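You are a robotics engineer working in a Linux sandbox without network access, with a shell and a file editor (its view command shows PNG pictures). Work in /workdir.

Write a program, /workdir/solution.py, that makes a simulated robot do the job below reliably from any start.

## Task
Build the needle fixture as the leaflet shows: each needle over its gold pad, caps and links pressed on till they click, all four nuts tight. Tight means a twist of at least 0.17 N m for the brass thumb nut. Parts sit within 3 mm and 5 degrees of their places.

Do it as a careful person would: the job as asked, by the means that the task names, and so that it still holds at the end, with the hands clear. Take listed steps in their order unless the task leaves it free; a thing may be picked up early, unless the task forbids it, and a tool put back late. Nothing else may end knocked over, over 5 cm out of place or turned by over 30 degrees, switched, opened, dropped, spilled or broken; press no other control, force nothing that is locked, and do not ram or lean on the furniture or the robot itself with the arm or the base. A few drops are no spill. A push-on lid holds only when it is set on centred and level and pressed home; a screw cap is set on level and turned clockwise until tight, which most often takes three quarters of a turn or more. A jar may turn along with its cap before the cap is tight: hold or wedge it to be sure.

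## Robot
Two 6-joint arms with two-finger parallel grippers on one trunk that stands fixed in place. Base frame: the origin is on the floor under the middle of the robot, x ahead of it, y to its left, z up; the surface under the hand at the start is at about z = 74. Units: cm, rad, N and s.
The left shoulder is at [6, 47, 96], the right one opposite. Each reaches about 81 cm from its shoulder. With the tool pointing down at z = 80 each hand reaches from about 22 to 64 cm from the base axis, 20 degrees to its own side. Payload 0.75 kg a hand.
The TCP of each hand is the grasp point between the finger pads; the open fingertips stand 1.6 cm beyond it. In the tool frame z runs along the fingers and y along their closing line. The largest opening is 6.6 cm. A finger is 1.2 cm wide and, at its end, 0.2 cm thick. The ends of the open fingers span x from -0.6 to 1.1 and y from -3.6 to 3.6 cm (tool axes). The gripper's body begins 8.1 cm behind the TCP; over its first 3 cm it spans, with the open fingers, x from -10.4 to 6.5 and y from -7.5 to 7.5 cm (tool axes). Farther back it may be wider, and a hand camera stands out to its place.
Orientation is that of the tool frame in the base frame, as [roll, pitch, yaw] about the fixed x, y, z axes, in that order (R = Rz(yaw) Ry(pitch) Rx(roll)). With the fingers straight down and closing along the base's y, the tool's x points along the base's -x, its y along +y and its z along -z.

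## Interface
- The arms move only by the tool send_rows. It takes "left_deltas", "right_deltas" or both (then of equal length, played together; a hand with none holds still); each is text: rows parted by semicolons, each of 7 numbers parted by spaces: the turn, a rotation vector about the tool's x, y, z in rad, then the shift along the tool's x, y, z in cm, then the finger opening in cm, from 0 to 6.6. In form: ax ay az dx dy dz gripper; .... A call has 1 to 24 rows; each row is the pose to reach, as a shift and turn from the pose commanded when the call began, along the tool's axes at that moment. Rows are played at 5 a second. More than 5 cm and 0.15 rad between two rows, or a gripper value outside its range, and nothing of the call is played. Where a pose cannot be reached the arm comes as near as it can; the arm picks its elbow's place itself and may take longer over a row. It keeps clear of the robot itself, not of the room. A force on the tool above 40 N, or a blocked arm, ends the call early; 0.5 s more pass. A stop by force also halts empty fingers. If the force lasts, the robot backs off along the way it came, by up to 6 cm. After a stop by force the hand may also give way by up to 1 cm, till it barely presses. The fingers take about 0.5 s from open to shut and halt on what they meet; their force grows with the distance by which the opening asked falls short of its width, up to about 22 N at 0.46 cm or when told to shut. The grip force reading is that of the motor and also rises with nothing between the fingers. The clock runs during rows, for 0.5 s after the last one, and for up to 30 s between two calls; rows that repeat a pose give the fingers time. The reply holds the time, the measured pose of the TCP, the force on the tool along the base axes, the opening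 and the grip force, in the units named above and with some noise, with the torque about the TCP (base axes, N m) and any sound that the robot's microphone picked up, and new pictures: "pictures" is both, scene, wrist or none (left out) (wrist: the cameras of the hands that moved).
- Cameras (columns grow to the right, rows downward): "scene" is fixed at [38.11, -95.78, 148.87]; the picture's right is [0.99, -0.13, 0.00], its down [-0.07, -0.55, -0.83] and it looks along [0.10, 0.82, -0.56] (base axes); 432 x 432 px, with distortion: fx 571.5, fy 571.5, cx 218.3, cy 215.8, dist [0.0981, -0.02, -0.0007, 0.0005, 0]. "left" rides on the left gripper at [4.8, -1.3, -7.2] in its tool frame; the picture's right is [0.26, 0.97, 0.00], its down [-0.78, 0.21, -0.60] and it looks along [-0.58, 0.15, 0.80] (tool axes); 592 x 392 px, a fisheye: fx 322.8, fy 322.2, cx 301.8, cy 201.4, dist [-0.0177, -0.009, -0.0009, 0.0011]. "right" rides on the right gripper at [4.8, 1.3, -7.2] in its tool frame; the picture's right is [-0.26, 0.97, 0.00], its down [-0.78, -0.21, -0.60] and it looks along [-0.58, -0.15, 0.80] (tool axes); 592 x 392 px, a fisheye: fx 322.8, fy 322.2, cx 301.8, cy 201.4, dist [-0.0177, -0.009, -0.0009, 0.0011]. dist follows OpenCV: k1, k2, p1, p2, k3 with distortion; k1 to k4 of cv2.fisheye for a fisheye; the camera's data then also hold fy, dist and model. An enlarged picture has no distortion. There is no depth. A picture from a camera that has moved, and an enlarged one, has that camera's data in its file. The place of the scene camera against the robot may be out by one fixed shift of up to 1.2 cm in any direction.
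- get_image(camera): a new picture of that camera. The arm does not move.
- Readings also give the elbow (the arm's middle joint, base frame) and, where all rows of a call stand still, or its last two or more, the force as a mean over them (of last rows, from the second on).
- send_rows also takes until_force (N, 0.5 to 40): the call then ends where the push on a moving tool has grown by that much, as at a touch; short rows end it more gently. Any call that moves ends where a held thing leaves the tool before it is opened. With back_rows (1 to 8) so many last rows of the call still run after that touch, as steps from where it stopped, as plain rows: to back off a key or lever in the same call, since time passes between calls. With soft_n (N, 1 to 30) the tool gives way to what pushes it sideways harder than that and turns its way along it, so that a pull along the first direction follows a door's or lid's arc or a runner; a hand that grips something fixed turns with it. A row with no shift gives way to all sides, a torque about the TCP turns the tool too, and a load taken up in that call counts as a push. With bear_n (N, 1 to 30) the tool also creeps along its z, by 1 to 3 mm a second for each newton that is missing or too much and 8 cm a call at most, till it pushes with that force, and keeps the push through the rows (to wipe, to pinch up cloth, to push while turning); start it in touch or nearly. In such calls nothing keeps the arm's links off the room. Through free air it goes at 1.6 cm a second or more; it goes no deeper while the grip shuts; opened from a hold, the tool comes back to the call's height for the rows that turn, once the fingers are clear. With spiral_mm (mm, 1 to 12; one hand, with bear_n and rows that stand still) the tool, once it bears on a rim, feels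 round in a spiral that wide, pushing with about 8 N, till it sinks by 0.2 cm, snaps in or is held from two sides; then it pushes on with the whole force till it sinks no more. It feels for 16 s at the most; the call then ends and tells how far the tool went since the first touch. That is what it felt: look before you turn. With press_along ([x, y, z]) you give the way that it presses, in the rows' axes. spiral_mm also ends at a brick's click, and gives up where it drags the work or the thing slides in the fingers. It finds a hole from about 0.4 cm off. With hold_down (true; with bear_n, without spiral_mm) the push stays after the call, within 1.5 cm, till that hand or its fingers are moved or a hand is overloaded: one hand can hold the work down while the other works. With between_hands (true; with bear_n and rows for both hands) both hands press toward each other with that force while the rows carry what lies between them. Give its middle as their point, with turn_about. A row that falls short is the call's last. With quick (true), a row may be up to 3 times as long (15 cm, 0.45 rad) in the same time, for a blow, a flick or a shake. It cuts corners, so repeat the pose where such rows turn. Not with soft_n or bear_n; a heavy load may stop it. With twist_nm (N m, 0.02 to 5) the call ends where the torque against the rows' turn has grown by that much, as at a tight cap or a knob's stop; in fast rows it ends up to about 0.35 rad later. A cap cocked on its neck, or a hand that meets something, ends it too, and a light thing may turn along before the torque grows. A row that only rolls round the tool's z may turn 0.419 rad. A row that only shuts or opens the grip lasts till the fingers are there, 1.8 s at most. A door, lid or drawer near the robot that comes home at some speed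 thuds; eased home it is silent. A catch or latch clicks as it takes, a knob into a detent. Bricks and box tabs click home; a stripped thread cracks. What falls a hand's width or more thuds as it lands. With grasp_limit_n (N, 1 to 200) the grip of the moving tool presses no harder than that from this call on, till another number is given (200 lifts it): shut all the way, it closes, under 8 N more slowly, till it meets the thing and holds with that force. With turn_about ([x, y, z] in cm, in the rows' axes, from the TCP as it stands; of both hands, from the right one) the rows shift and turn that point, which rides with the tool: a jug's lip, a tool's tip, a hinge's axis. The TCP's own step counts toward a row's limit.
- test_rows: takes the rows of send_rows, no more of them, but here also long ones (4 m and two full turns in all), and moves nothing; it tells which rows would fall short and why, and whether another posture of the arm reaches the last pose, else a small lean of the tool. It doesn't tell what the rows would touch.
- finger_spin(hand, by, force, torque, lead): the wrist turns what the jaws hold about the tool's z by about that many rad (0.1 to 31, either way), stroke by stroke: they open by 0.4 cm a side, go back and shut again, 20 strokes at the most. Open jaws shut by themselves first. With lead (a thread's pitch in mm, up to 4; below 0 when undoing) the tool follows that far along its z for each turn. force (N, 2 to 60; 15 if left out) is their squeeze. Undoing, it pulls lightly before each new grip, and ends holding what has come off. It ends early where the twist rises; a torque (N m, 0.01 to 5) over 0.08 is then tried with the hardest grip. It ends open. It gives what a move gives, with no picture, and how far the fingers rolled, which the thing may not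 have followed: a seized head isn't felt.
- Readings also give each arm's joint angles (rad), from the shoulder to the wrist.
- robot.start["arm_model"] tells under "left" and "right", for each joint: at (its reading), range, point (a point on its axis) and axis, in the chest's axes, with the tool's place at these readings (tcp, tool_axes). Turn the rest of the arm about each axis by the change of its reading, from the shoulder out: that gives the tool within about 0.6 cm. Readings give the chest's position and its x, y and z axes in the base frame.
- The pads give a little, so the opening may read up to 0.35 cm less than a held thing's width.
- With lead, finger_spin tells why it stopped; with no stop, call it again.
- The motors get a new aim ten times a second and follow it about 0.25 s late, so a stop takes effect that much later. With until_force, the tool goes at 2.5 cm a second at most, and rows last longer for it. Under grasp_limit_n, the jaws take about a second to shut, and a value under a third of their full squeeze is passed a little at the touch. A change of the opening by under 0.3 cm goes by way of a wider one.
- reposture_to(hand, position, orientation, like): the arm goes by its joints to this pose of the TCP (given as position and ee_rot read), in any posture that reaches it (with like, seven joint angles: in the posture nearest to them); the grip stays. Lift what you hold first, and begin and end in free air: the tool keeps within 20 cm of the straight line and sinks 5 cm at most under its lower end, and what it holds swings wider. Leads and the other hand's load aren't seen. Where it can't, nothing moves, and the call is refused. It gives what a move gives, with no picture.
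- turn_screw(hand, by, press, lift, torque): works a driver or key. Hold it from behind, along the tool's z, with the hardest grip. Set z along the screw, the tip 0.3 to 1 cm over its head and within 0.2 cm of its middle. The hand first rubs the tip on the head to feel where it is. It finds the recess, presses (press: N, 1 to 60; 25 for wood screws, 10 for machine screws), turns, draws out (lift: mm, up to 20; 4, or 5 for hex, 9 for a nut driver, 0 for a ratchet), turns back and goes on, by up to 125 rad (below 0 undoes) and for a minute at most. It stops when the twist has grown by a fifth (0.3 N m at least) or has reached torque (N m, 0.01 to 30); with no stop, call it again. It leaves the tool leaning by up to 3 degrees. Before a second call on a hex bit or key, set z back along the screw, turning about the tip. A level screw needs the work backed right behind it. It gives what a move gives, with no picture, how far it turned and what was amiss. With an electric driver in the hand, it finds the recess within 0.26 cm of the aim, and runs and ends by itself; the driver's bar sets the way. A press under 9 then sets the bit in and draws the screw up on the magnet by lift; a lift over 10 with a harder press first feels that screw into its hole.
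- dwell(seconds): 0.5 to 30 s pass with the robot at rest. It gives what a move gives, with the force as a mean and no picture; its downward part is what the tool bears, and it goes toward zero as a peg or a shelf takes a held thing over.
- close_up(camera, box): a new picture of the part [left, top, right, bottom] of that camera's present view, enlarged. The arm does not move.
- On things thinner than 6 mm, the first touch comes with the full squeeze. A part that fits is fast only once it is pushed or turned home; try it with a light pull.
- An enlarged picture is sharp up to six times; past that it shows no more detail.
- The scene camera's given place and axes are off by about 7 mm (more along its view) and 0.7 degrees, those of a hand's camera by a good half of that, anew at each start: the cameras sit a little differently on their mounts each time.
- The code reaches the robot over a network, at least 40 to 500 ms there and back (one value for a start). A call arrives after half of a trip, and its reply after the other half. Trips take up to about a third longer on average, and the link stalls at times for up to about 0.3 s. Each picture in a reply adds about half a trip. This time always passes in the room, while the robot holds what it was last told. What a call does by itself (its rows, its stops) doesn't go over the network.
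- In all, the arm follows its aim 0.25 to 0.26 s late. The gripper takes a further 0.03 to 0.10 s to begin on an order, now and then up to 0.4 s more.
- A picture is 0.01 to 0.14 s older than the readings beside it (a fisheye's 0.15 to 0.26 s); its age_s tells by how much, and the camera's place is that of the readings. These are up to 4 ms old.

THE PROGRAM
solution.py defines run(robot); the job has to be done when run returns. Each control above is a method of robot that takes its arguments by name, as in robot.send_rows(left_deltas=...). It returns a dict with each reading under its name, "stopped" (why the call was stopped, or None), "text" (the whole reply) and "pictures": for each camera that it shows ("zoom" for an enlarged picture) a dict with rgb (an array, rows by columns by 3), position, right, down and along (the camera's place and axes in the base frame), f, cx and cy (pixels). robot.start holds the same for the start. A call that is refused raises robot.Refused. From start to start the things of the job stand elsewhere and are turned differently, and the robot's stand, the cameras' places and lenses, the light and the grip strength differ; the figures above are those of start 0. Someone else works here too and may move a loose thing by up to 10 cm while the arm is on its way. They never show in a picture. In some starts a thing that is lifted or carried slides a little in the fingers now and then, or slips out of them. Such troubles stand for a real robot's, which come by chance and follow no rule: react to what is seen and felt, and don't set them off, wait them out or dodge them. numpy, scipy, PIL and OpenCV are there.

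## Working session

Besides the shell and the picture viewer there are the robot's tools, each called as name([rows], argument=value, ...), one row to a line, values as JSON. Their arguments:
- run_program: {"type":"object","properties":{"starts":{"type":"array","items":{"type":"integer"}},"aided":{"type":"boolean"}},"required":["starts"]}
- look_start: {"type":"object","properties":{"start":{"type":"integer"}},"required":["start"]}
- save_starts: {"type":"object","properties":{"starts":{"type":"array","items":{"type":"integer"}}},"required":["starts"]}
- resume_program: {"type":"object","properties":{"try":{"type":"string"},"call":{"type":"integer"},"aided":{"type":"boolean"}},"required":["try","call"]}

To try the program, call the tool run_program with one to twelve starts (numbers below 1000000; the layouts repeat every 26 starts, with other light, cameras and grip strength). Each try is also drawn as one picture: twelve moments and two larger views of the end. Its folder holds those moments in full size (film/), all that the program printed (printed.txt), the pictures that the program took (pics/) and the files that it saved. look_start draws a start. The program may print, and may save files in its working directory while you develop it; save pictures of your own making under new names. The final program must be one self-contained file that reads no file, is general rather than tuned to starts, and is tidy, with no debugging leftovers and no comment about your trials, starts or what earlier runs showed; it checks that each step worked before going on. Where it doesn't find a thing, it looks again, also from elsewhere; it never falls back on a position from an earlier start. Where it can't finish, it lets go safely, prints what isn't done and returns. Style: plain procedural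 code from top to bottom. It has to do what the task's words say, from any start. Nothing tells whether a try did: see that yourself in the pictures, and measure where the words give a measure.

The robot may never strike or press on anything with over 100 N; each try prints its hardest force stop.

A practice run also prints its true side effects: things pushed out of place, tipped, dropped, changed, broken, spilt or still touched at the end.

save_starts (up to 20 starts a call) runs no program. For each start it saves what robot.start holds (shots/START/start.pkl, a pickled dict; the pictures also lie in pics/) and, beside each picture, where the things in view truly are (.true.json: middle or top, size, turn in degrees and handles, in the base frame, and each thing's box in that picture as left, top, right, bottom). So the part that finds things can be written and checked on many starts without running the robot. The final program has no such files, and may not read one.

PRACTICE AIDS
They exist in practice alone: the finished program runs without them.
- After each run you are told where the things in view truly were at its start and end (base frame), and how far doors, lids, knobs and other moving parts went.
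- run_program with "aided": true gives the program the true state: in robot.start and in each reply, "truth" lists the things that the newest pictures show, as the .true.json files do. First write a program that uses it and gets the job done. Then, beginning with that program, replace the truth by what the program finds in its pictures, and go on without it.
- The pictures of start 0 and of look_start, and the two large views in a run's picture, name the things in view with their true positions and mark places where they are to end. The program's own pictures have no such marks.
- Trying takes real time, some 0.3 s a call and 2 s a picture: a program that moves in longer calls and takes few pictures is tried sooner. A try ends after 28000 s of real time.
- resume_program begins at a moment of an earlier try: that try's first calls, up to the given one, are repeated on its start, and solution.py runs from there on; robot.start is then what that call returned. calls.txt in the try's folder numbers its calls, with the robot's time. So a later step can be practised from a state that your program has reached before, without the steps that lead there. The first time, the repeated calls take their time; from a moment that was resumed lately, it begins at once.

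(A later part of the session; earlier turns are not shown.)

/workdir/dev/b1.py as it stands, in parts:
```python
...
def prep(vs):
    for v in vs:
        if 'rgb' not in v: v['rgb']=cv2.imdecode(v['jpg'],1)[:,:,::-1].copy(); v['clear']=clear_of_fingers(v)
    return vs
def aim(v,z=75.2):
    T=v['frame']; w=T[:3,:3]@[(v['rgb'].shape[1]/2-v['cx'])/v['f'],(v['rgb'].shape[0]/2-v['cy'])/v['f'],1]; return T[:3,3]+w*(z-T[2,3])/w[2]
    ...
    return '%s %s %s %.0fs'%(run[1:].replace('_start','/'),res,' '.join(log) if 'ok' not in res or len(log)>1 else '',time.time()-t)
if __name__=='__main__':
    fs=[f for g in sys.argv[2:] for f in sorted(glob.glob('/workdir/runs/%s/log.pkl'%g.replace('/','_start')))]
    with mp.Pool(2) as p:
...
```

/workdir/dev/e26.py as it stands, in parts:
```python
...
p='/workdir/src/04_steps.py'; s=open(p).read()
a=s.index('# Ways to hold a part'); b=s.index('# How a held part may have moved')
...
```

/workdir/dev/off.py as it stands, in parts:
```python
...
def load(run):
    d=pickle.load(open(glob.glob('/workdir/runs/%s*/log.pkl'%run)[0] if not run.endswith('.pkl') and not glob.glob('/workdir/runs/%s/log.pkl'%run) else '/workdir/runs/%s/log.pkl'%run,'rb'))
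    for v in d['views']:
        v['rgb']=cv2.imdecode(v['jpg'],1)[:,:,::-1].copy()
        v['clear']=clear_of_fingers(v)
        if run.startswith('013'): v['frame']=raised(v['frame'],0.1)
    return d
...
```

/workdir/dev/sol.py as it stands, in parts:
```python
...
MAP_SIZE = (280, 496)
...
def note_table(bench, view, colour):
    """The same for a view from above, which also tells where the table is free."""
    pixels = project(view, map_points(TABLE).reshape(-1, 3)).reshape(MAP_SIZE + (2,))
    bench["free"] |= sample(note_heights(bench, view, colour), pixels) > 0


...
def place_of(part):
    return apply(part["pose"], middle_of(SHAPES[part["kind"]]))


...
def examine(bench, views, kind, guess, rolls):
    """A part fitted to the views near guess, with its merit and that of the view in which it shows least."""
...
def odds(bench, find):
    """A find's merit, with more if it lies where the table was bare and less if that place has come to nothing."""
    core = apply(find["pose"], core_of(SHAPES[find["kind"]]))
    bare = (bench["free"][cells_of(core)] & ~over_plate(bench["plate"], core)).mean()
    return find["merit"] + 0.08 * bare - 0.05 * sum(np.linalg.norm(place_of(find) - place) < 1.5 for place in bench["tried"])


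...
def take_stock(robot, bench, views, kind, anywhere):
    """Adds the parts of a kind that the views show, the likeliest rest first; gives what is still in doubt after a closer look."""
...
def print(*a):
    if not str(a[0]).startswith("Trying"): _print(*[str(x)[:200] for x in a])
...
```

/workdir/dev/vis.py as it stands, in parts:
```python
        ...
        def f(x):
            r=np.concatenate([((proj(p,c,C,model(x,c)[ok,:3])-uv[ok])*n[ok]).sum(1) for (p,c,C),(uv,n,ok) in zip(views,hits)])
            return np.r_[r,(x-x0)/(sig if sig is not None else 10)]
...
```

```bash
cd /workdir/dev && cat > b2.py <<'EOF'
from off import *
import sol, multiprocessing as mp
from b1 import prep, aim
KINDS=[k.replace('_',' ') for k in sys.argv[1].split(',')]
def one(f):
    run=f.split('/')[-2]; d=pickle.load(open(f,'rb')); b=d['snap'].get('ready')
    if not b: return run+' -'
    end=min([c for c in d['snap'] if c!='ready'] or [9999]); b['tried']=[]
    vs=prep([v for v in d['views'] if 'target' in v][:14]); ins=prep([v for v in d['views'] if v['tag']=='inspect' and v['call']<=end])
    b['free']=np.zeros(MAP_SIZE,bool)
    for v in vs: note_table(b,v,[a for a in b['arms'] if a['side']==v['side']][0]['table'])
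    out=[]
    for K in KINDS:
        old=[p for p in b['parts'] if p['kind']==K]; b['parts']=[p for p in b['parts'] if p['kind']!=K]; log=[]
        def inspect(robot,bench,part):
            near=[i for i in range(len(ins)-1) if all(np.linalg.norm((aim(v)-place_of(part))[:2])<2.0 for v in ins[i:i+2])]
            if not near: log.append('nv'); return part
            return examine(bench,ins[near[0]:near[0]+2],K,part['pose'],4)
        sol.inspect=inspect
        ds=take_stock(None,b,vs,K,False)
        new=[p for p in b['parts'] if p['kind']==K]
        def m(p):
            o=min(old,key=lambda o:np.linalg.norm(place_of(o)-place_of(p))) if old else None
            g=9 if o is None else np.linalg.norm(place_of(o)-place_of(p))
            return '%.2f/%.2f(%.2f)'%(p['merit'],odds(b,p),o['merit'] if o else 0)+('' if g<0.3 else ' OFF %.1f'%g)
        out.append('%s %d/%d '%(K,len(new),len(old))+' '.join(m(p) for p in new)+' '+' '.join(log)+' '.join('d%.2f'%odds(b,x) for x in ds))
    return run[1:].replace('_start','/')+' '+' | '.join(out)
if __name__=='__main__':
    fs=[f for g in sys.argv[2:] for f in sorted(glob.glob('/workdir/runs/%s/log.pkl'%g.replace('/','_start')))]
    with mp.Pool(2) as p:
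        for r in p.imap(one,fs): print(r,flush=True)
EOF
time python3 b2.py red_link,black_link,pillar '024/*' '023/*'
```

```text
24/12 red link 1/1 0.69/0.69(0.72) nvd0.53 | black link 1/1 0.71/0.71(0.69)  | pillar 4/4 0.88/0.88(0.88) 0.84/0.84(0.85) 0.83/0.83(0.83) 0.81/0.81(0.82) 
24/13 red link 1/1 0.75/0.75(0.76)  | black link 1/1 0.67/0.67(0.64)  | pillar 4/4 0.88/0.88(0.88) 0.85/0.85(0.86) 0.84/0.84(0.85) 0.83/0.83(0.82) 
24/15 red link 1/1 0.73/0.73(0.74)  | black link 1/1 0.73/0.73(0.68)  | pillar 4/4 0.83/0.83(0.84) 0.81/0.81(0.81) 0.81/0.81(0.83) 0.73/0.73(0.73) 
24/16 red link 1/1 0.68/0.68(0.67)  | black link 1/1 0.79/0.79(0.77)  | pillar 4/4 0.81/0.81(0.82) 0.77/0.79(0.78) 0.79/0.79(0.79) 0.78/0.79(0.79) 
24/18 red link 1/1 0.72/0.72(0.73)  | black link 1/1 0.75/0.75(0.71)  | pillar 4/4 0.88/0.88(0.88) 0.84/0.84(0.86) 0.84/0.84(0.84) 0.83/0.83(0.84) 
24/19 red link 1/1 0.71/0.71(0.74)  | black link 1/1 0.69/0.69(0.71)  | pillar 4/4 0.90/0.90(0.90) 0.89/0.89(0.89) 0.85/0.85(0.85) 0.81/0.81(0.81) 
24/28 red link 1/1 0.65/0.65(0.66) nv | black link 0/1  d0.60 | pillar 4/4 0.89/0.89(0.89) 0.86/0.86(0.87) 0.84/0.84(0.84) 0.80/0.80(0.81) 
24/3 red link 1/1 0.79/0.79(0.77)  | black link 1/1 0.76/0.76(0.69)  | pillar 4/4 0.84/0.84(0.85) 0.83/0.83(0.84) 0.82/0.82(0.84) 0.81/0.81(0.82) 
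24/32 red link 1/1 0.77/0.77(0.73)  | black link 1/1 0.69/0.69(0.69)  | pillar 4/4 0.85/0.85(0.86) 0.82/0.82(0.83) 0.82/0.82(0.83) 0.77/0.77(0.76) 
24/33 red link 1/1 0.71/0.71(0.73)  | black link 1/1 0.73/0.73(0.70)  | pillar 4/4 0.87/0.87(0.87) 0.86/0.86(0.87) 0.80/0.80(0.81) 0.80/0.80(0.80) 
24/34 red link 1/1 0.68/0.68(0.69)  | black link 1/1 0.65/0.65(0.68) nv | pillar 4/4 0.88/0.88(0.88) 0.84/0.84(0.84) 0.83/0.83(0.84) 0.83/0.83(0.83) 
24/43 red link 1/1 0.66/0.66(0.68)  | black link 1/1 0.72/0.72(0.72)  | pillar 4/4 0.93/0.93(0.93) 0.87/0.87(0.88) 0.87/0.87(0.88) 0.75/0.75(0.76) 
23/15 red link 1/1 0.73/0.73(0.73)  | black link 1/1 0.73/0.73(0.67)  | pillar 4/4 0.84/0.84(0.84) 0.82/0.82(0.82) 0.80/0.80(0.82) 0.74/0.74(0.74) 
23/16 red link 1/1 0.67/0.67(0.68)  | black link 1/1 0.79/0.79(0.76)  | pillar 4/4 0.81/0.82(0.81) 0.79/0.79(0.81) 0.79/0.79(0.80) 0.78/0.79(0.79) 
23/17 red link 1/1 0.70/0.70(0.72)  | black link 1/1 0.68/0.68(0.68)  | pillar 4/4 0.88/0.88(0.90) 0.88/0.88(0.89) 0.87/0.87(0.87) 0.75/0.75(0.77) 
23/2 red link 1/1 0.63/0.63(0.68) nv | black link 1/1 0.59/0.59(0.69) nv | pillar 4/4 0.89/0.89(0.89) 0.88/0.88(0.89) 0.82/0.84(0.83) 0.83/0.83(0.84) 
23/4 red link 1/1 0.60/0.60(0.60)  | black link 1/1 0.77/0.77(0.76)  | pillar 4/4 0.86/0.86(0.87) 0.84/0.84(0.84) 0.81/0.81(0.82) 0.79/0.80(0.81) 
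23/7 red link 1/1 0.86/0.86(0.84)  | black link 1/1 0.73/0.73(0.69)  | pillar 4/4 0.87/0.87(0.86) 0.83/0.83(0.83) 0.79/0.79(0.80) 0.77/0.77(0.78) 
23/8 red link 1/1 0.69/0.69(0.70)  | black link 1/1 0.68/0.68(0.68)  | pillar 4/4 0.89/0.89(0.90) 0.84/0.84(0.85) 0.81/0.81(0.82) 0.81/0.81(0.82) 
23/9 red link 1/1 0.78/0.78(0.78)  | black link 1/1 0.67/0.67(0.67)  | pillar 4/4 0.90/0.90(0.91) 0.87/0.87(0.87) 0.83/0.83(0.84) 0.78/0.78(0.79) 
real	2m13.362s
user	4m16.286s
sys	0m3.991s
```

```bash
cd /workdir; ls; wc -l src/*; cat src/57_stock.py
```

```text
__pycache__
dev
pics
runs
shots
solution.py
src
start0
    62 src/00_head.py
    40 src/03_parts.py
    57 src/04_steps.py
    19 src/05_dots.py
    86 src/10_geom.py
   191 src/20_arm.py
   138 src/30_camera.py
   166 src/40_calibrate.py
   145 src/45_start.py
   362 src/50_shapes.py
    94 src/55_map.py
   192 src/57_stock.py
   232 src/60_plan.py
   187 src/70_carry.py
   259 src/75_fit.py
   142 src/80_drag.py
    94 src/90_run.py
  2466 total


# ---------------------------------------------------------------- the loose parts

def place_of(part):
    return apply(part["pose"], middle_of(SHAPES[part["kind"]]))


def box_round(centre, radius):
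    return np.asarray(centre) + radius * np.r_[np.eye(3), -np.eye(3)]


def look_at(robot, arm, part, extra):
    return look(robot, arm, box_round(place_of(part), radius_of(SHAPES[part["kind"]]) + extra))


def over_plate(plate, points, extra=0.0):
    return (np.abs(apply(inv(plate), points)[..., :2]) < PLATE_HALF + extra).all(axis=-1)


def others_than(bench, part):
    return [other for other in bench["parts"] if other is not part]


def lacking(bench, kind):
    return sum(part["kind"] == kind for part in bench["parts"] + bench["fitted"]) < SHAPES[kind]["count"]


def taken(bench, kind, pose):
    """Whether a known part fills the room of one at pose, or has its ring where an arm's would be; arms lie on wide parts."""
    known = [(part["kind"], part["pose"]) for part in bench["parts"]]
    known += [(part["kind"], bench["plate"] @ part["goal"]) for part in bench["fitted"]]
    core = apply(pose, core_of(SHAPES[kind]))
    for other, T in known:
        if ("arm" in kind and other in WIDE) or ("arm" in other and kind in WIDE):
            continue
        if "arm" in kind and np.linalg.norm((T - pose)[:2, 3]) < 1.2:
            return True
        if (cKDTree(apply(T, body_of(SHAPES[other]))).query(core)[0] < 0.4).mean() > 0.4:
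            return True
    return False


def views_of(views, centre, radius):
    """The views that show most of a ball, the nearest to straight above it first."""
    def fault(view):
        way = view["frame"][:3, 3] - centre
        return 3 * (1 - shown(view, project(view, box_round(centre, radius))).mean()) - way[2] / np.linalg.norm(way)
    return [view for view in sorted(views, key=fault) if fault(view) < 0.2]


def hemmed_in(bench, kind, pose):
    """The doubt about a part with no bare table round it; only the needle arms have a rack to lie on."""
    if "arm" in kind:
        return 0.0
    around = circle(0, 0, 0, radius_of(SHAPES[kind]) + 1.0)[:, :3] + apply(pose, middle_of(SHAPES[kind]))
    return 0.6 * max(0.0, 0.45 - (bench["free"][cells_of(around)] | over_plate(bench["plate"], around)).mean())


def examine(bench, views, kind, guess, rolls):
    """A part fitted to the views near guess, with its merit and that of the view in which it shows least."""
    if "arm" in kind:
        pose = make_out_arm(views, kind, guess, rolls)
        merits = [merit_of([view], kind, pose) for view in views]
        doubt = 0.08 * (len(views) == 1)
    else:
        depth = 0.8 if over_plate(bench["plate"], apply(guess, middle_of(SHAPES[kind]))) else 0.05
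        groups = [views] if depth > 0.5 else [[view] for view in views]
        poses = [make_out(group, kind, [guess], 0.3, depth, depth / 10) for group in groups]
        merits = [merit_of(group, kind, pose) for group, pose in zip(groups, poses)]
        pose = poses[np.argmax(merits)]
        doubt = hemmed_in(bench, kind, pose)
    return {"kind": kind, "pose": pose, "merit": 0.68 * max(merits) + 0.32 * min(merits) - doubt, "weakest": min(merits)}


def odds(bench, find):
    """A find's merit, with more if it lies where the table was bare and less if that place has come to nothing."""
    core = apply(find["pose"], core_of(SHAPES[find["kind"]]))
    bare = (bench["free"][cells_of(core)] & ~over_plate(bench["plate"], core)).mean()
    return find["merit"] + 0.08 * bare - 0.05 * sum(np.linalg.norm(place_of(find) - place) < 1.5 for place in bench["tried"])


def inspect(robot, bench, part):
    """The part as two close views show it, in whichever way it rests."""
    kind, centre = part["kind"], place_of(part)
    arm, views = call_on(robot, bench, nearest_arm(bench, centre)), []
    for lean, roll in ((0.0, 0.3), (0.35, -0.35), (0.2, 0.0)):
        if len(views) < 2 and view_from(robot, arm, centre, 23, 0.3, lean, 0.0, roll):
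            views.append(look_at(robot, arm, part, 2.0))
    if not views:
        return part
    finds = [examine(bench, views, kind, part["pose"], 4)]
    if finds[0]["merit"] < SURE and "arm" not in kind:
        for rest in SHAPES[kind]["rests"]:
            spots = sorted(spot(views[0], SHAPES[kind], rest, centre, 1.5), key=lambda item: -item[0])
            finds += [examine(bench, views, kind, pose, 4) for _, pose in spots[:1]]
    return max(finds, key=lambda find: find["merit"])


def candidates(bench, views, kind, rest, anywhere):
    """The best places for a part that rests so, each fitted to its view and to one more."""
    shape, finds, tried = SHAPES[kind], [], []
    spots = [(score - hemmed_in(bench, kind, pose), pose, view) for view in views
             for score, pose in spot(view, shape, rest, view["target"], 11)]
    for score, pose, view in sorted(spots, key=lambda item: -item[0]):
        centre = apply(pose, middle_of(shape))
        enough = sum(find["merit"] > SURE + 0.1 for find in finds) >= shape["count"]
        if enough or score < 0.4 or len(tried) >= shape["count"] + (11 if anywhere else 4):
            break
        if (all(np.linalg.norm((centre - other)[:2]) > 0.3 * radius_of(shape) + 0.7 for other in tried)
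                and (anywhere or not over_plate(bench["plate"], centre, -1.0)) and not taken(bench, kind, pose)):
            tried.append(centre)
            second = views_of([other for other in views if other is not view], centre, 0.8 * radius_of(shape))[:1]
            finds.append(examine(bench, [view] + second, kind, pose, 1 if lean_of(pose) < 1 else 2))
    return finds


def take_stock(robot, bench, views, kind, anywhere):
    """Adds the parts of a kind that the views show, the likeliest rest first; gives what is still in doubt after a closer look."""
    finds, doubts = [], []
    for rest in SHAPES[kind]["rests"] + [None]:
        if rest and lacking(bench, kind):
            finds = sorted(finds + candidates(bench, views, kind, rest, anywhere), key=lambda find: -odds(bench, find))
        while finds and odds(bench, finds[0]) > (LIKELY if rest else FAINT) and lacking(bench, kind) and len(doubts) < 5:
            find = closer = finds.pop(0)
            if taken(bench, kind, find["pose"]):
                continue
            if find["merit"] < SURE or "arm" in kind:
                closer = inspect(robot, bench, find)
                note("inspect %s %.2f -> %.2f odds %.2f" % (kind, find["merit"], closer["merit"], odds(bench, closer)), place_of(closer).round(1), "lean %.0f" % np.degrees(lean_of(closer["pose"])))  #D
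            if odds(bench, closer) > FOUND and not taken(bench, kind, closer["pose"]):
                bench["parts"].append(closer)
            else:
                doubts.append(dict(closer if closer["merit"] > find["merit"] - 0.1 else find,
                                   merit=(find["merit"] + closer["merit"]) / 2))
    return doubts


def survey(robot, bench, targets, kinds, turn=0.0, anywhere=False):
    """Looks down on each target, maps the table there and looks for what is lacking of these kinds; gives the doubts."""
    TAG[0] = "survey"  #D
    views = []
    for target in targets:
        arm = call_on(robot, bench, nearest_arm(bench, target))
        view = look_down(robot, arm, target, turn)
        if view is not None:
            note_table(bench, view, arm["table"])
            note_heights(bench, look(robot, arm), arm["table"])
            views.append(view)
    TAG[0] = "inspect"  #D
    doubts = [find for kind in kinds for find in take_stock(robot, bench, views, kind, anywhere)]
    note_clutter(bench)
    return doubts


def search(robot, bench, kind, needed=False):
    """Looks for a part where it was last seen, round there and all over the table; if it is needed, a faint one will do."""
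    everywhere = apply(bench["first plate"], np.c_[SURVEY, np.zeros(len(SURVEY))])
    rounds = [(everywhere, 0.4, LIKELY)] + [(everywhere + [4, -5, 0], -0.4, FAINT)] * needed
    if kind in bench["last seen"]:
        last = bench["last seen"][kind]
        rounds = [(last + [[0, -4, 0], [0, 4, 0]], 0.0, FOUND),
                  (last + [[8, 8, 0], [8, -8, 0], [-8, -8, 0], [-8, 8, 0]], 0.5, FOUND)] + rounds
    known, doubts = len(bench["parts"]), []
    for targets, turn, least in rounds:
        note("search", kind, len(targets))  #D
        doubts += [find for find in survey(robot, bench, targets, [kind], turn, True) if not taken(bench, kind, find["pose"])]
        doubts.sort(key=lambda find: -odds(bench, find))
        if len(bench["parts"]) == known and doubts and odds(bench, doubts[0]) > least:
            bench["parts"].append(doubts[0])
            bench["tried"].append(place_of(doubts[0]))
            note("  doubtful %.2f" % doubts[0]["merit"], place_of(doubts[0]).round(1))  #D
        if len(bench["parts"]) > known:
            return True
    return False


def lose(bench, part):
    """Strikes off a part that isn't where it was thought to be, so that it is looked for next."""
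    bench["parts"] = others_than(bench, part)
    bench["last seen"][part["kind"]] = place_of(part)
    bench["lost"].append(part["kind"])


def lying_on(bench, part):
    """A part that lies on this one, or None."""
    mine = heights(shapes_of([part]))
    for other in others_than(bench, part):
        if "arm" in other["kind"] and place_of(other)[2] > place_of(part)[2]:
            if ((heights(shapes_of([other])) > 0) & (mine > 0)).sum() > 3:
                return other
    return None
```

```bash
cd /workdir; cat src/00_head.py src/03_parts.py src/04_steps.py src/90_run.py; cat dev/build.sh
```

```text
"""Builds the needle fixture.  Lengths are in cm and angles in rad."""
from functools import cache
from itertools import product

import cv2
import numpy as np
from numpy.linalg import inv
from scipy import fft
from scipy.spatial import cKDTree
from scipy.spatial.transform import Rotation

# The arms.
JOINTS = [0, 1, 3, 4, 5, 6]
OPEN = 6.6
TIP_IN_TOOL = (0.3, 0.0, 1.6)
LAG_LOW = np.array([-2.5, -0.66, -13.0, -3.0, -4.0, -2.5]) / 1000
LAG_HIGH = np.array([2.5, -0.1, -3.0, 3.0, 3.0, 2.5]) / 1000
STIFFNESS = 28500
ERROR_SPREAD = np.array([0.015, 0.01, 0.02, 0.05, 0.05, 0.05, 0.7, 0.7, 0.7, 0.006, 0.006, 0.006,
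                         0.7, 0.7, 0.4, 0.006, 0.006, 0.003, 0.004, 0.006, 0.006])
ARM_NOISE = np.repeat([0.02, 0.001], 3)
# One finger, from the middle of its tip's inner edge: its outline, and solids that hold it.
FINGER_OUTLINE = [[0.495, 0.018, 0.018], [-0.495, 0.0, -0.018], [0.486, 0.175, 0.049],
                  [1.123, 1.51, -3.1], [-1.601, 0.307, -3.1]]
FINGER_HULLS = [
    [[0.5, 0, 0], [-0.5, 0, 0], [0.5, 0.18, 0.05], [-0.5, 0.18, 0.05], [1.35, 0.4, -4.2], [1.35, 2.0, -4.2],
     [-2.0, 0.4, -4.2], [-2.0, 2.0, -4.2]],
    [[1.5, 0.4, -4.2], [1.5, 3.0, -4.2], [-2.0, 0.4, -4.2], [-2.0, 3.0, -4.2], [2.0, 0.4, -7.5], [2.0, 3.0, -7.5],
     [-3.0, 0.6, -7.5], [-3.0, 3.0, -7.5]],
]
# Points on the gripper's body, its motor and its camera.
HAND_BODY = [point for xs, half, count, zs in (((-3, 0, 2.5), 7.5, 7, (-9.7,)), ((-3, 2.5), 7.5, 5, (-12.7,)),
                                               ((-7.5, -5.2), 2.0, 3, (-9.7,)), ((-10.4,), 2.0, 3, (-11,)),
                                               ((3.5,), 2.8, 3, (-7.3,)), ((6.5,), 2.8, 3, (-8.5, -11)))
             for point in product(xs, np.linspace(-half, half, count), zs)]

# The pictures: the least slope of an edge, and the merits from which a part is faint, likely, found and sure.
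EDGE_SLOPE = 0.6
FAINT = 0.38
LIKELY = 0.52
FOUND = 0.57
SURE = 0.66

# The bench and the base.
TABLE = 74.0
PLATE_TOP = TABLE + 1.1
PLATE_HALF = np.array([7.5, 10.0])
CARRY = TABLE + 10
OWN_STAND = 24.0
# Distance, angle ahead of the fingers, lean, turn and roll of the views that measure an arm.
CALIBRATION_VIEWS = [(34, 0.55, 0.1, 0.0, 0.0), (28, 0.5, 0.15, -0.6, 0.2), (25, 0.3, 0.5, -0.3, -0.2),
                     (30, 0.15, 0.6, 0.2, 0.1), (26, 0.5, 0.1, 0.5, -0.2), (38, 0.75, -0.1, 0.2, 0.0),
                     (25, 0.6, 0.0, -0.1, 0.0), (30, 0.4, 0.3, 0.4, 0.0), (30, 0.4, 0.3, -0.4, 0.0),
                     (34, 0.3, 0.5, 0.0, 0.0)]
# Places round the base over which the table is searched.
SURVEY = [(8, 0), (-6, 14), (8, 14), (8, 27), (-6, 27), (-20, 27), (-20, 14),
          (-20, 0), (-20, -14), (-20, -27), (-6, -27), (8, -27), (8, -14), (-6, -14)]
# The map of the table: its corner, its size in cells, and the heights at which it tells what is solid.
MAP_LOW = np.array([18.0, -62.0])
MAP_SIZE = (280, 496)
CELL = 0.25
LEVELS = np.arange(1.0, 15.0)

# The parts.  A solid is (x, y, bottom, top, radius) or (x, y, bottom, top, half along x, half along y);
# a mark is an outline on one: (x, y, z, radius) or (x, y, z, half along x, half along y).
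# "period" is the turn about z after which a part looks the same; "rests" are (roll, pitch, height) as it may lie.
QUARTER = np.pi / 2
SHAPES = {
    "nest": {"colour": "blue", "count": 1, "period": np.pi, "rests": [(0, 0, 0)],
             "solids": [(0, 0, 0, 1.24, 4.75, 2.83), (5.6, 0, 0, 1.24, 0.935), (-5.6, 0, 0, 1.24, 0.935)],
             "marks": [(0, 0, 1.24, 4.35, 2.5), (5.6, 0, 1.24, 0.33), (-5.6, 0, 1.24, 0.33)]},
    "board": {"colour": "red", "count": 1, "period": 2 * np.pi, "rests": [(0, 0, 0)],
              "solids": [(0, 0, 0, 0.16, 4.3, 2.39), (0, -0.9, 0.16, 1.64, 1.09, 0.735)],
              "marks": [(x, 1.6, 0.17, 0.295) for x in (-3, -1, 1, 3)]},
    "cap": {"colour": "white", "count": 2, "period": 0, "rests": [(0, 0, 0), (0, 2.04, 0), (0, np.pi, 0)],
            "solids": [(0, 0, 0, 0.25, 1.6), (0, 0, 0.25, 1.68, 0.785)], "marks": []},
    "pillar": {"colour": "steel", "count": 4, "period": 0, "rests": [(0, 0, 0), (0, QUARTER, 0)],
               "solids": [(0, 0, 0.07, 2.33, 0.79), (0, 0, 0, 2.4, 0.72)], "marks": [(0, 0, 2.4, 0.37), (0, 0, 0, 0.37)]},
    "nut": {"colour": "brass", "count": 4, "period": 0, "rests": [(0, 0, 0), (0, QUARTER, 0), (0, np.pi, 0)],
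            "solids": [(0, 0, 0.82, 1.85, 1.19), (0, 0, 0, 0.82, 0.82)],
            "marks": [(0, 0, 1.93, 1.07), (0, 0, 1.93, 0.335), (0, 0, 0, 0.335)]},
}
for COLOUR in ("red", "black"):
    SHAPES[COLOUR + " link"] = {
        "colour": COLOUR, "count": 1, "period": np.pi, "rests": [(0, 0, 0), (QUARTER, 0, 0), (np.pi, 0, 0)],
        "solids": [(0, 0, 1.2, 2.95, 1.45, 0.53), (0.95, 0, 0, 1.18, 0.15), (-0.95, 0, 0, 1.18, 0.15)],
        "marks": [(0, 0, 3.05, 1.33, 0.39)]}
for COLOUR, LENGTH in (("red", 8.1), ("yellow", 7.02), ("green", 7.02), ("black", 8.1)):
    SHAPES[COLOUR + " arm"] = {
        "colour": COLOUR, "count": 1, "period": 2 * np.pi,
        "rests": [(0, -0.16, 0), (0, 0, 0.9), (QUARTER, 0.07, 0), (0, -0.55, 0)],
        "solids": [(0, 0, 0, 0.89, 0.895), ((LENGTH + 0.85) / 2, 0, 0.02, 0.86, (LENGTH - 0.85) / 2, 0.285),
                   (LENGTH - 0.28, 0, -1.19, 0.02, 0.09)],
        "marks": [(0, 0, 0.89, 0.34), (0, 0, 0, 0.34)]}
# Ranges of log(red / green), log(blue / green) and log(brightness) for each colour.
COLOURS = {
    "red": [(0.4, 3), (-0.15, 0.6), (3, 6)], "yellow": [(-0.05, 0.35), (-2, -0.3), (3.5, 6)],
    "brass": [(-0.05, 0.4), (-2, -0.25), (3.5, 6)], "green": [(-2, -0.35), (-0.8, -0.08), (3, 6)],
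    "blue": [(-0.7, -0.18), (0.07, 0.7), (4.4, 6)], "black": [(-0.25, 0.1), (-0.1, 0.3), (0, 4.7)],
    "white": [(-0.15, 0.08), (-0.08, 0.15), (5.0, 6)], "steel": [(-0.25, 0.1), (-0.1, 0.3), (4.0, 6)],
}
RANDOM = np.random.default_rng(0)

# The base, in its own axes, from the top of its plate.
STUDS = [(5.2, y) for y in (7.2, 2.4, -2.4, -7.2)]
PINS = [(-3, y) for y in (5.6, -5.6)]
SOCKETS = [(-6.2, y) for y in (8.75, 6.85, -6.85, -8.75)]
ARM_YAWS = [np.arctan2(pad - y, -1.4 - x) for (x, y), pad in zip(STUDS, (3, 1, -1, -3))]
BASE = {"solids": [(0, 0, -1.1, 0, *PLATE_HALF)] + [(*at, 0, 4.0, 0.3) for at in STUDS] + [(*at, 0, 2.2, 0.3) for at in PINS]
        + [(*at, 0, 1.15, 0.55) for at in SOCKETS]
        + [(x + 3 * np.cos(yaw), y + 3 * np.sin(yaw), 0, 3.25, 0.75) for (x, y), yaw in zip(STUDS, ARM_YAWS)]}
# The leaflet's steps: a part, its x, y, z and yaw on the base, and how far over that it first touches.
STEPS = ([("nest", (-3, 0, 0, QUARTER), 2.2), ("board", (-3, 0, 1.0, -QUARTER), 0.25)]
         + [("cap", (*at, 1.24, 0), 1.0) for at in PINS]
         + [("red link", (-6.2, 7.8, 0, QUARTER), 1.15), ("black link", (-6.2, -7.8, 0, QUARTER), 1.15)]
         + [("pillar", (*at, 0, 0), 4.0) for at in STUDS]
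         + [(colour + " arm", (*at, 2.4, yaw), 1.6)
            for colour, at, yaw in zip(("red", "yellow", "green", "black"), STUDS, ARM_YAWS)]
         + [("nut", (*at, 3.3, 0), 0.7) for at in STUDS])
WIDE = ("nest", "board")
SNAPS = ("cap", "red link", "black link")
# The twist at which a nut counts as tight, and the fingertips' height over its seat while they turn it.
NUT_TWIST = 0.21
NUT_GRIP = 0.8

# Ways to hold a part: where the pads touch, where the fingertips then are (across and past that), the widths along
# y and z there, the hand's headings, its largest lean, its rolls, and a cost; from 5 on the part can't be fitted so.
# For reach or room, the hand may come at some with a skew (tilt, turn and shift) that the shutting fingers take out.
ROUND = np.arange(36) * np.pi / 18
ALONG = np.array([0, np.pi])
SIDES = np.arange(4) * QUARTER
SQUARE = [(0, 0, 0)]
TURNED = SQUARE + [(0, way * turn, 0) for way in (-1, 1) for turn in (0.25, 0.5, 0.75)]
SKEWED = TURNED + [(turn, 0, 0) for _, turn, _ in TURNED[1:]]
ASIDE = SQUARE + [(way * tilt, 0, way * shift) for way in (-1, 1) for tilt, shift in ((0.28, 0), (0, 1.25), (0, 1.7))]
GRIPS = {
    "nest": [((x, 0, 0.75), (0, 0.45), (5.66, 0), ALONG, 0.8, [0], SQUARE, abs(x) / 4) for x in (0, -2.4, 2.4)],
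    "board": [((0, -0.9, 1.1), (0, 0.5), (1.47, 0), ALONG, 0.9, [0], TURNED, 0),
              ((0, -0.9, 1.1), (0, 0.5), (2.18, 0), ALONG + QUARTER, 0.9, [0], SQUARE, 0.5)],
    "cap": [((0, 0, 1.15), (0, 0.45), (1.57, 0), ROUND, 0.9, [0], ASIDE, 0),
            ((0, 0, 0.12), (0, 0.3), (3.2, 0), ROUND, 3.2, [0], SQUARE, 7)],
    "pillar": [((0, 0, 1.7), (0, 0.6), (1.58, 0), ROUND, 2.5, [0], ASIDE, 0),
               ((0, 0, 1.8), (0, 0.2), (1.58, 0), ROUND, 0.9, [0], SQUARE, 14)],
    "nut": [((0, 0, 1.3), (0.33, 1.0), (2.38, 0), ROUND, 0, [0], SQUARE, 0),
            ((0, 0, 1.35), (0, 0.6), (2.38, 0), ROUND, 3.2, [0], ASIDE, 5),
            ((0, 0, 1.35), (0, 0.25), (2.38, 0), ROUND, 0.9, [0], SQUARE, 14)],
    "link": [((0, 0, 2.4), (0, 0.5), (1.08, 0), ALONG, 0.9, [0], TURNED, 0),
             ((0, 0, 2.2), (0, 0.4), (2.98, 0), ALONG + QUARTER, 3.2, [0], SQUARE, 1)],
    "arm": [((0, 0, 0.55), (0, 0.3), (1.79, 0), np.pi + np.array([0, -0.4, 0.4]), 0.9, [0], SQUARE, 0),
            ((0, 0, 0.55), (0, 0.3), (1.79, 0), [0, -0.4, 0.4], 0.9, [0], SQUARE, 5),
            ((0, 0, 0.44), (0, 0.2), (1.79, 0.89), ALONG, 0.9, SIDES[1:], SQUARE, 5),
            ((0, 0, 0.44), (0, -0.35), (1.79, 0.89), ALONG, 0.5, SIDES[1::2], SQUARE, 13),
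            ((2.0, 0, 0.44), (0, 0.25), (0.57, 0.84), ALONG, 0.9, SIDES, SKEWED, 7),
            ((4.5, 0, 0.44), (0, 0.25), (0.57, 0.84), ALONG, 0.9, SIDES, SKEWED, 7)],
    "socket": [((0, 0, 0.7), (0, 0.4), (1.1, 0), ROUND, 0.9, [0], SQUARE, 0)],
}
# How a held part may have moved: its slide along the fingers, the spread of x, y, z, pitch and swivel, and a doubt.
SLIDES = [(0.0, (0.12, 0.02, 0.0, 0.0, 0.05), 0.0), (0.1, (0.15, 0.02, 0.15, 0.0, 0.05), 0.03),
          (0.5, (0.2, 0.02, 0.2, 0.0, 0.05), 0.03), (0.1, (0.25, 0.02, 0.25, 0.12, 0.15), 0.14)]


# ---------------------------------------------------------------- the job

def get_ready(robot, bench):
    """Measures the fingers and the arms, finds the base and takes stock of the parts."""
    arms = bench["arms"]
    measured = [measure_fingers(arm, start_view(robot, arm)) for arm in arms]
    plate = find_plate([start_view(robot, arm) for arm in arms])
    for arm in arms:
        take_command(robot, arm, joints_for(arm, home_of(arm)))
    ahead = np.array([50.0, 0.0, PLATE_TOP]) if plate is None else plate[:3, 3]
    for arm, done in zip(arms, measured):
        for turn in (0.0, 0.4, -0.4):
            if not done and view_from(robot, call_on(robot, bench, arm), ahead + [-8, 16 * arm["sign"], 0], 22, 0.4, 0, turn):
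                done = measure_fingers(arm, look(robot, arm))
                note("fingers again", done)  #D
    find_base(robot, bench, arms[0], ahead)
    for arm in arms:
        views = calibrate(robot, bench, call_on(robot, bench, arm), arm is arms[0], 7)
        note("calibrated", arm["side"], len(views), bench["plate"][:2, 3].round(1))  #D
        if len(views) < 3:
            raise LookupError("the %s camera doesn't make out the base" % arm["side"])
        arm["table"] = table_colour(views, bench["plate"])
    bench["first plate"] = bench["plate"].copy()
    survey(robot, bench, apply(bench["plate"], np.c_[SURVEY, np.zeros(len(SURVEY))]), SHAPES)
    note("stock", *["%s:%.2f" % (part["kind"].replace(" ", "_"), part["merit"]) for part in bench["parts"]])  #D
    for kind in SHAPES:
        if lacking(bench, kind):
            search(robot, bench, kind)
    snapshot(bench)  #D


def go_on(robot, bench):
    """Does the one thing that is most pressing."""
    free_hands(robot, bench)
    if bench["base lost"]:
        find_base(robot, bench, nearest_arm(bench, bench["plate"][:3, 3]), bench["plate"][:3, 3])
    elif bench["lost"]:
        search(robot, bench, bench["lost"].pop())
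    elif out_of_reach(bench, bench["plate"]) > (0.6 if len(bench["fitted"]) > 2 else 0.0) and not fits_from_afar(bench):
        bring_base(robot, bench)
    elif bench["placed"]:
        secure(robot, bench)
    else:
        fit_next(robot, bench)


def build(robot, bench):
    """Goes through the leaflet, trying again after each mishap as long as there is progress."""
    idle = 0
    while len(bench["fitted"]) < len(STEPS) and idle < (30 if len(bench["fitted"]) > 2 else 50):
        done = len(bench["fitted"])
        checkpoint(bench)  #D
        try:
            go_on(robot, bench)
        except (RuntimeError, ValueError, robot.Refused) as trouble:
            print("Trying again:", trouble)
            note("TROUBLE", trouble, traceback.format_exc() if isinstance(trouble, ValueError) else "")  #D
        idle = 0 if len(bench["fitted"]) > done else idle + 1


def stand_clear(robot, bench):
    """Lets go of whatever is held and takes both hands away."""
    for _ in range(3):
        try:
            free_hands(robot, bench)
            send_home(robot, bench["arms"])
            return
        except (RuntimeError, ValueError, robot.Refused) as trouble:
            print("Trying again:", trouble)


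def run(robot):
    cv2.setNumThreads(1)
    bench = {
        "arms": [new_arm(robot, side) for side in ("right", "left")],
        "parts": [], "fitted": [], "lost": [], "last seen": {}, "missed": [], "tried": [], "placed": None, "refits": 0,
        "free": np.zeros(MAP_SIZE, bool), "reserved": np.zeros(MAP_SIZE, bool),
        "solid": np.ones((len(LEVELS), MAP_SIZE[0] // 2, MAP_SIZE[1] // 2), bool),
    }
    BENCH.append(bench)  #D
    for arm in bench["arms"]:
        take_reply(arm, robot.start)
    try:
        get_ready(robot, bench)
        build(robot, bench)
    except (LookupError, RuntimeError, ValueError, robot.Refused) as trouble:
        print("Stopped:", trouble)
        note("STOPPED", traceback.format_exc())  #D
    stand_clear(robot, bench)
    left = [part["kind"] + " (in place, but not felt to be fast)" for part in bench["fitted"] if not part["fast"]]
    left += [kind for kind, _, _ in STEPS[len(bench["fitted"]):]]
    print("Not done: " + ", ".join(left) if left else "The fixture is built.")
#!/bin/bash
# usage: build.sh [final | dev files]
cd /workdir
cat src/*.py dev/hook.py > dev/sol.py
if [ "$1" = final ]; then cat src/*.py | grep -v '#D$' > solution.py; else cat src/*.py dev/hook.py $(for f in "$@"; do echo dev/$f; done) > solution.py; fi
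python3 -m py_compile solution.py && python3 -m pyflakes solution.py 2>/dev/null; wc -l solution.py
```

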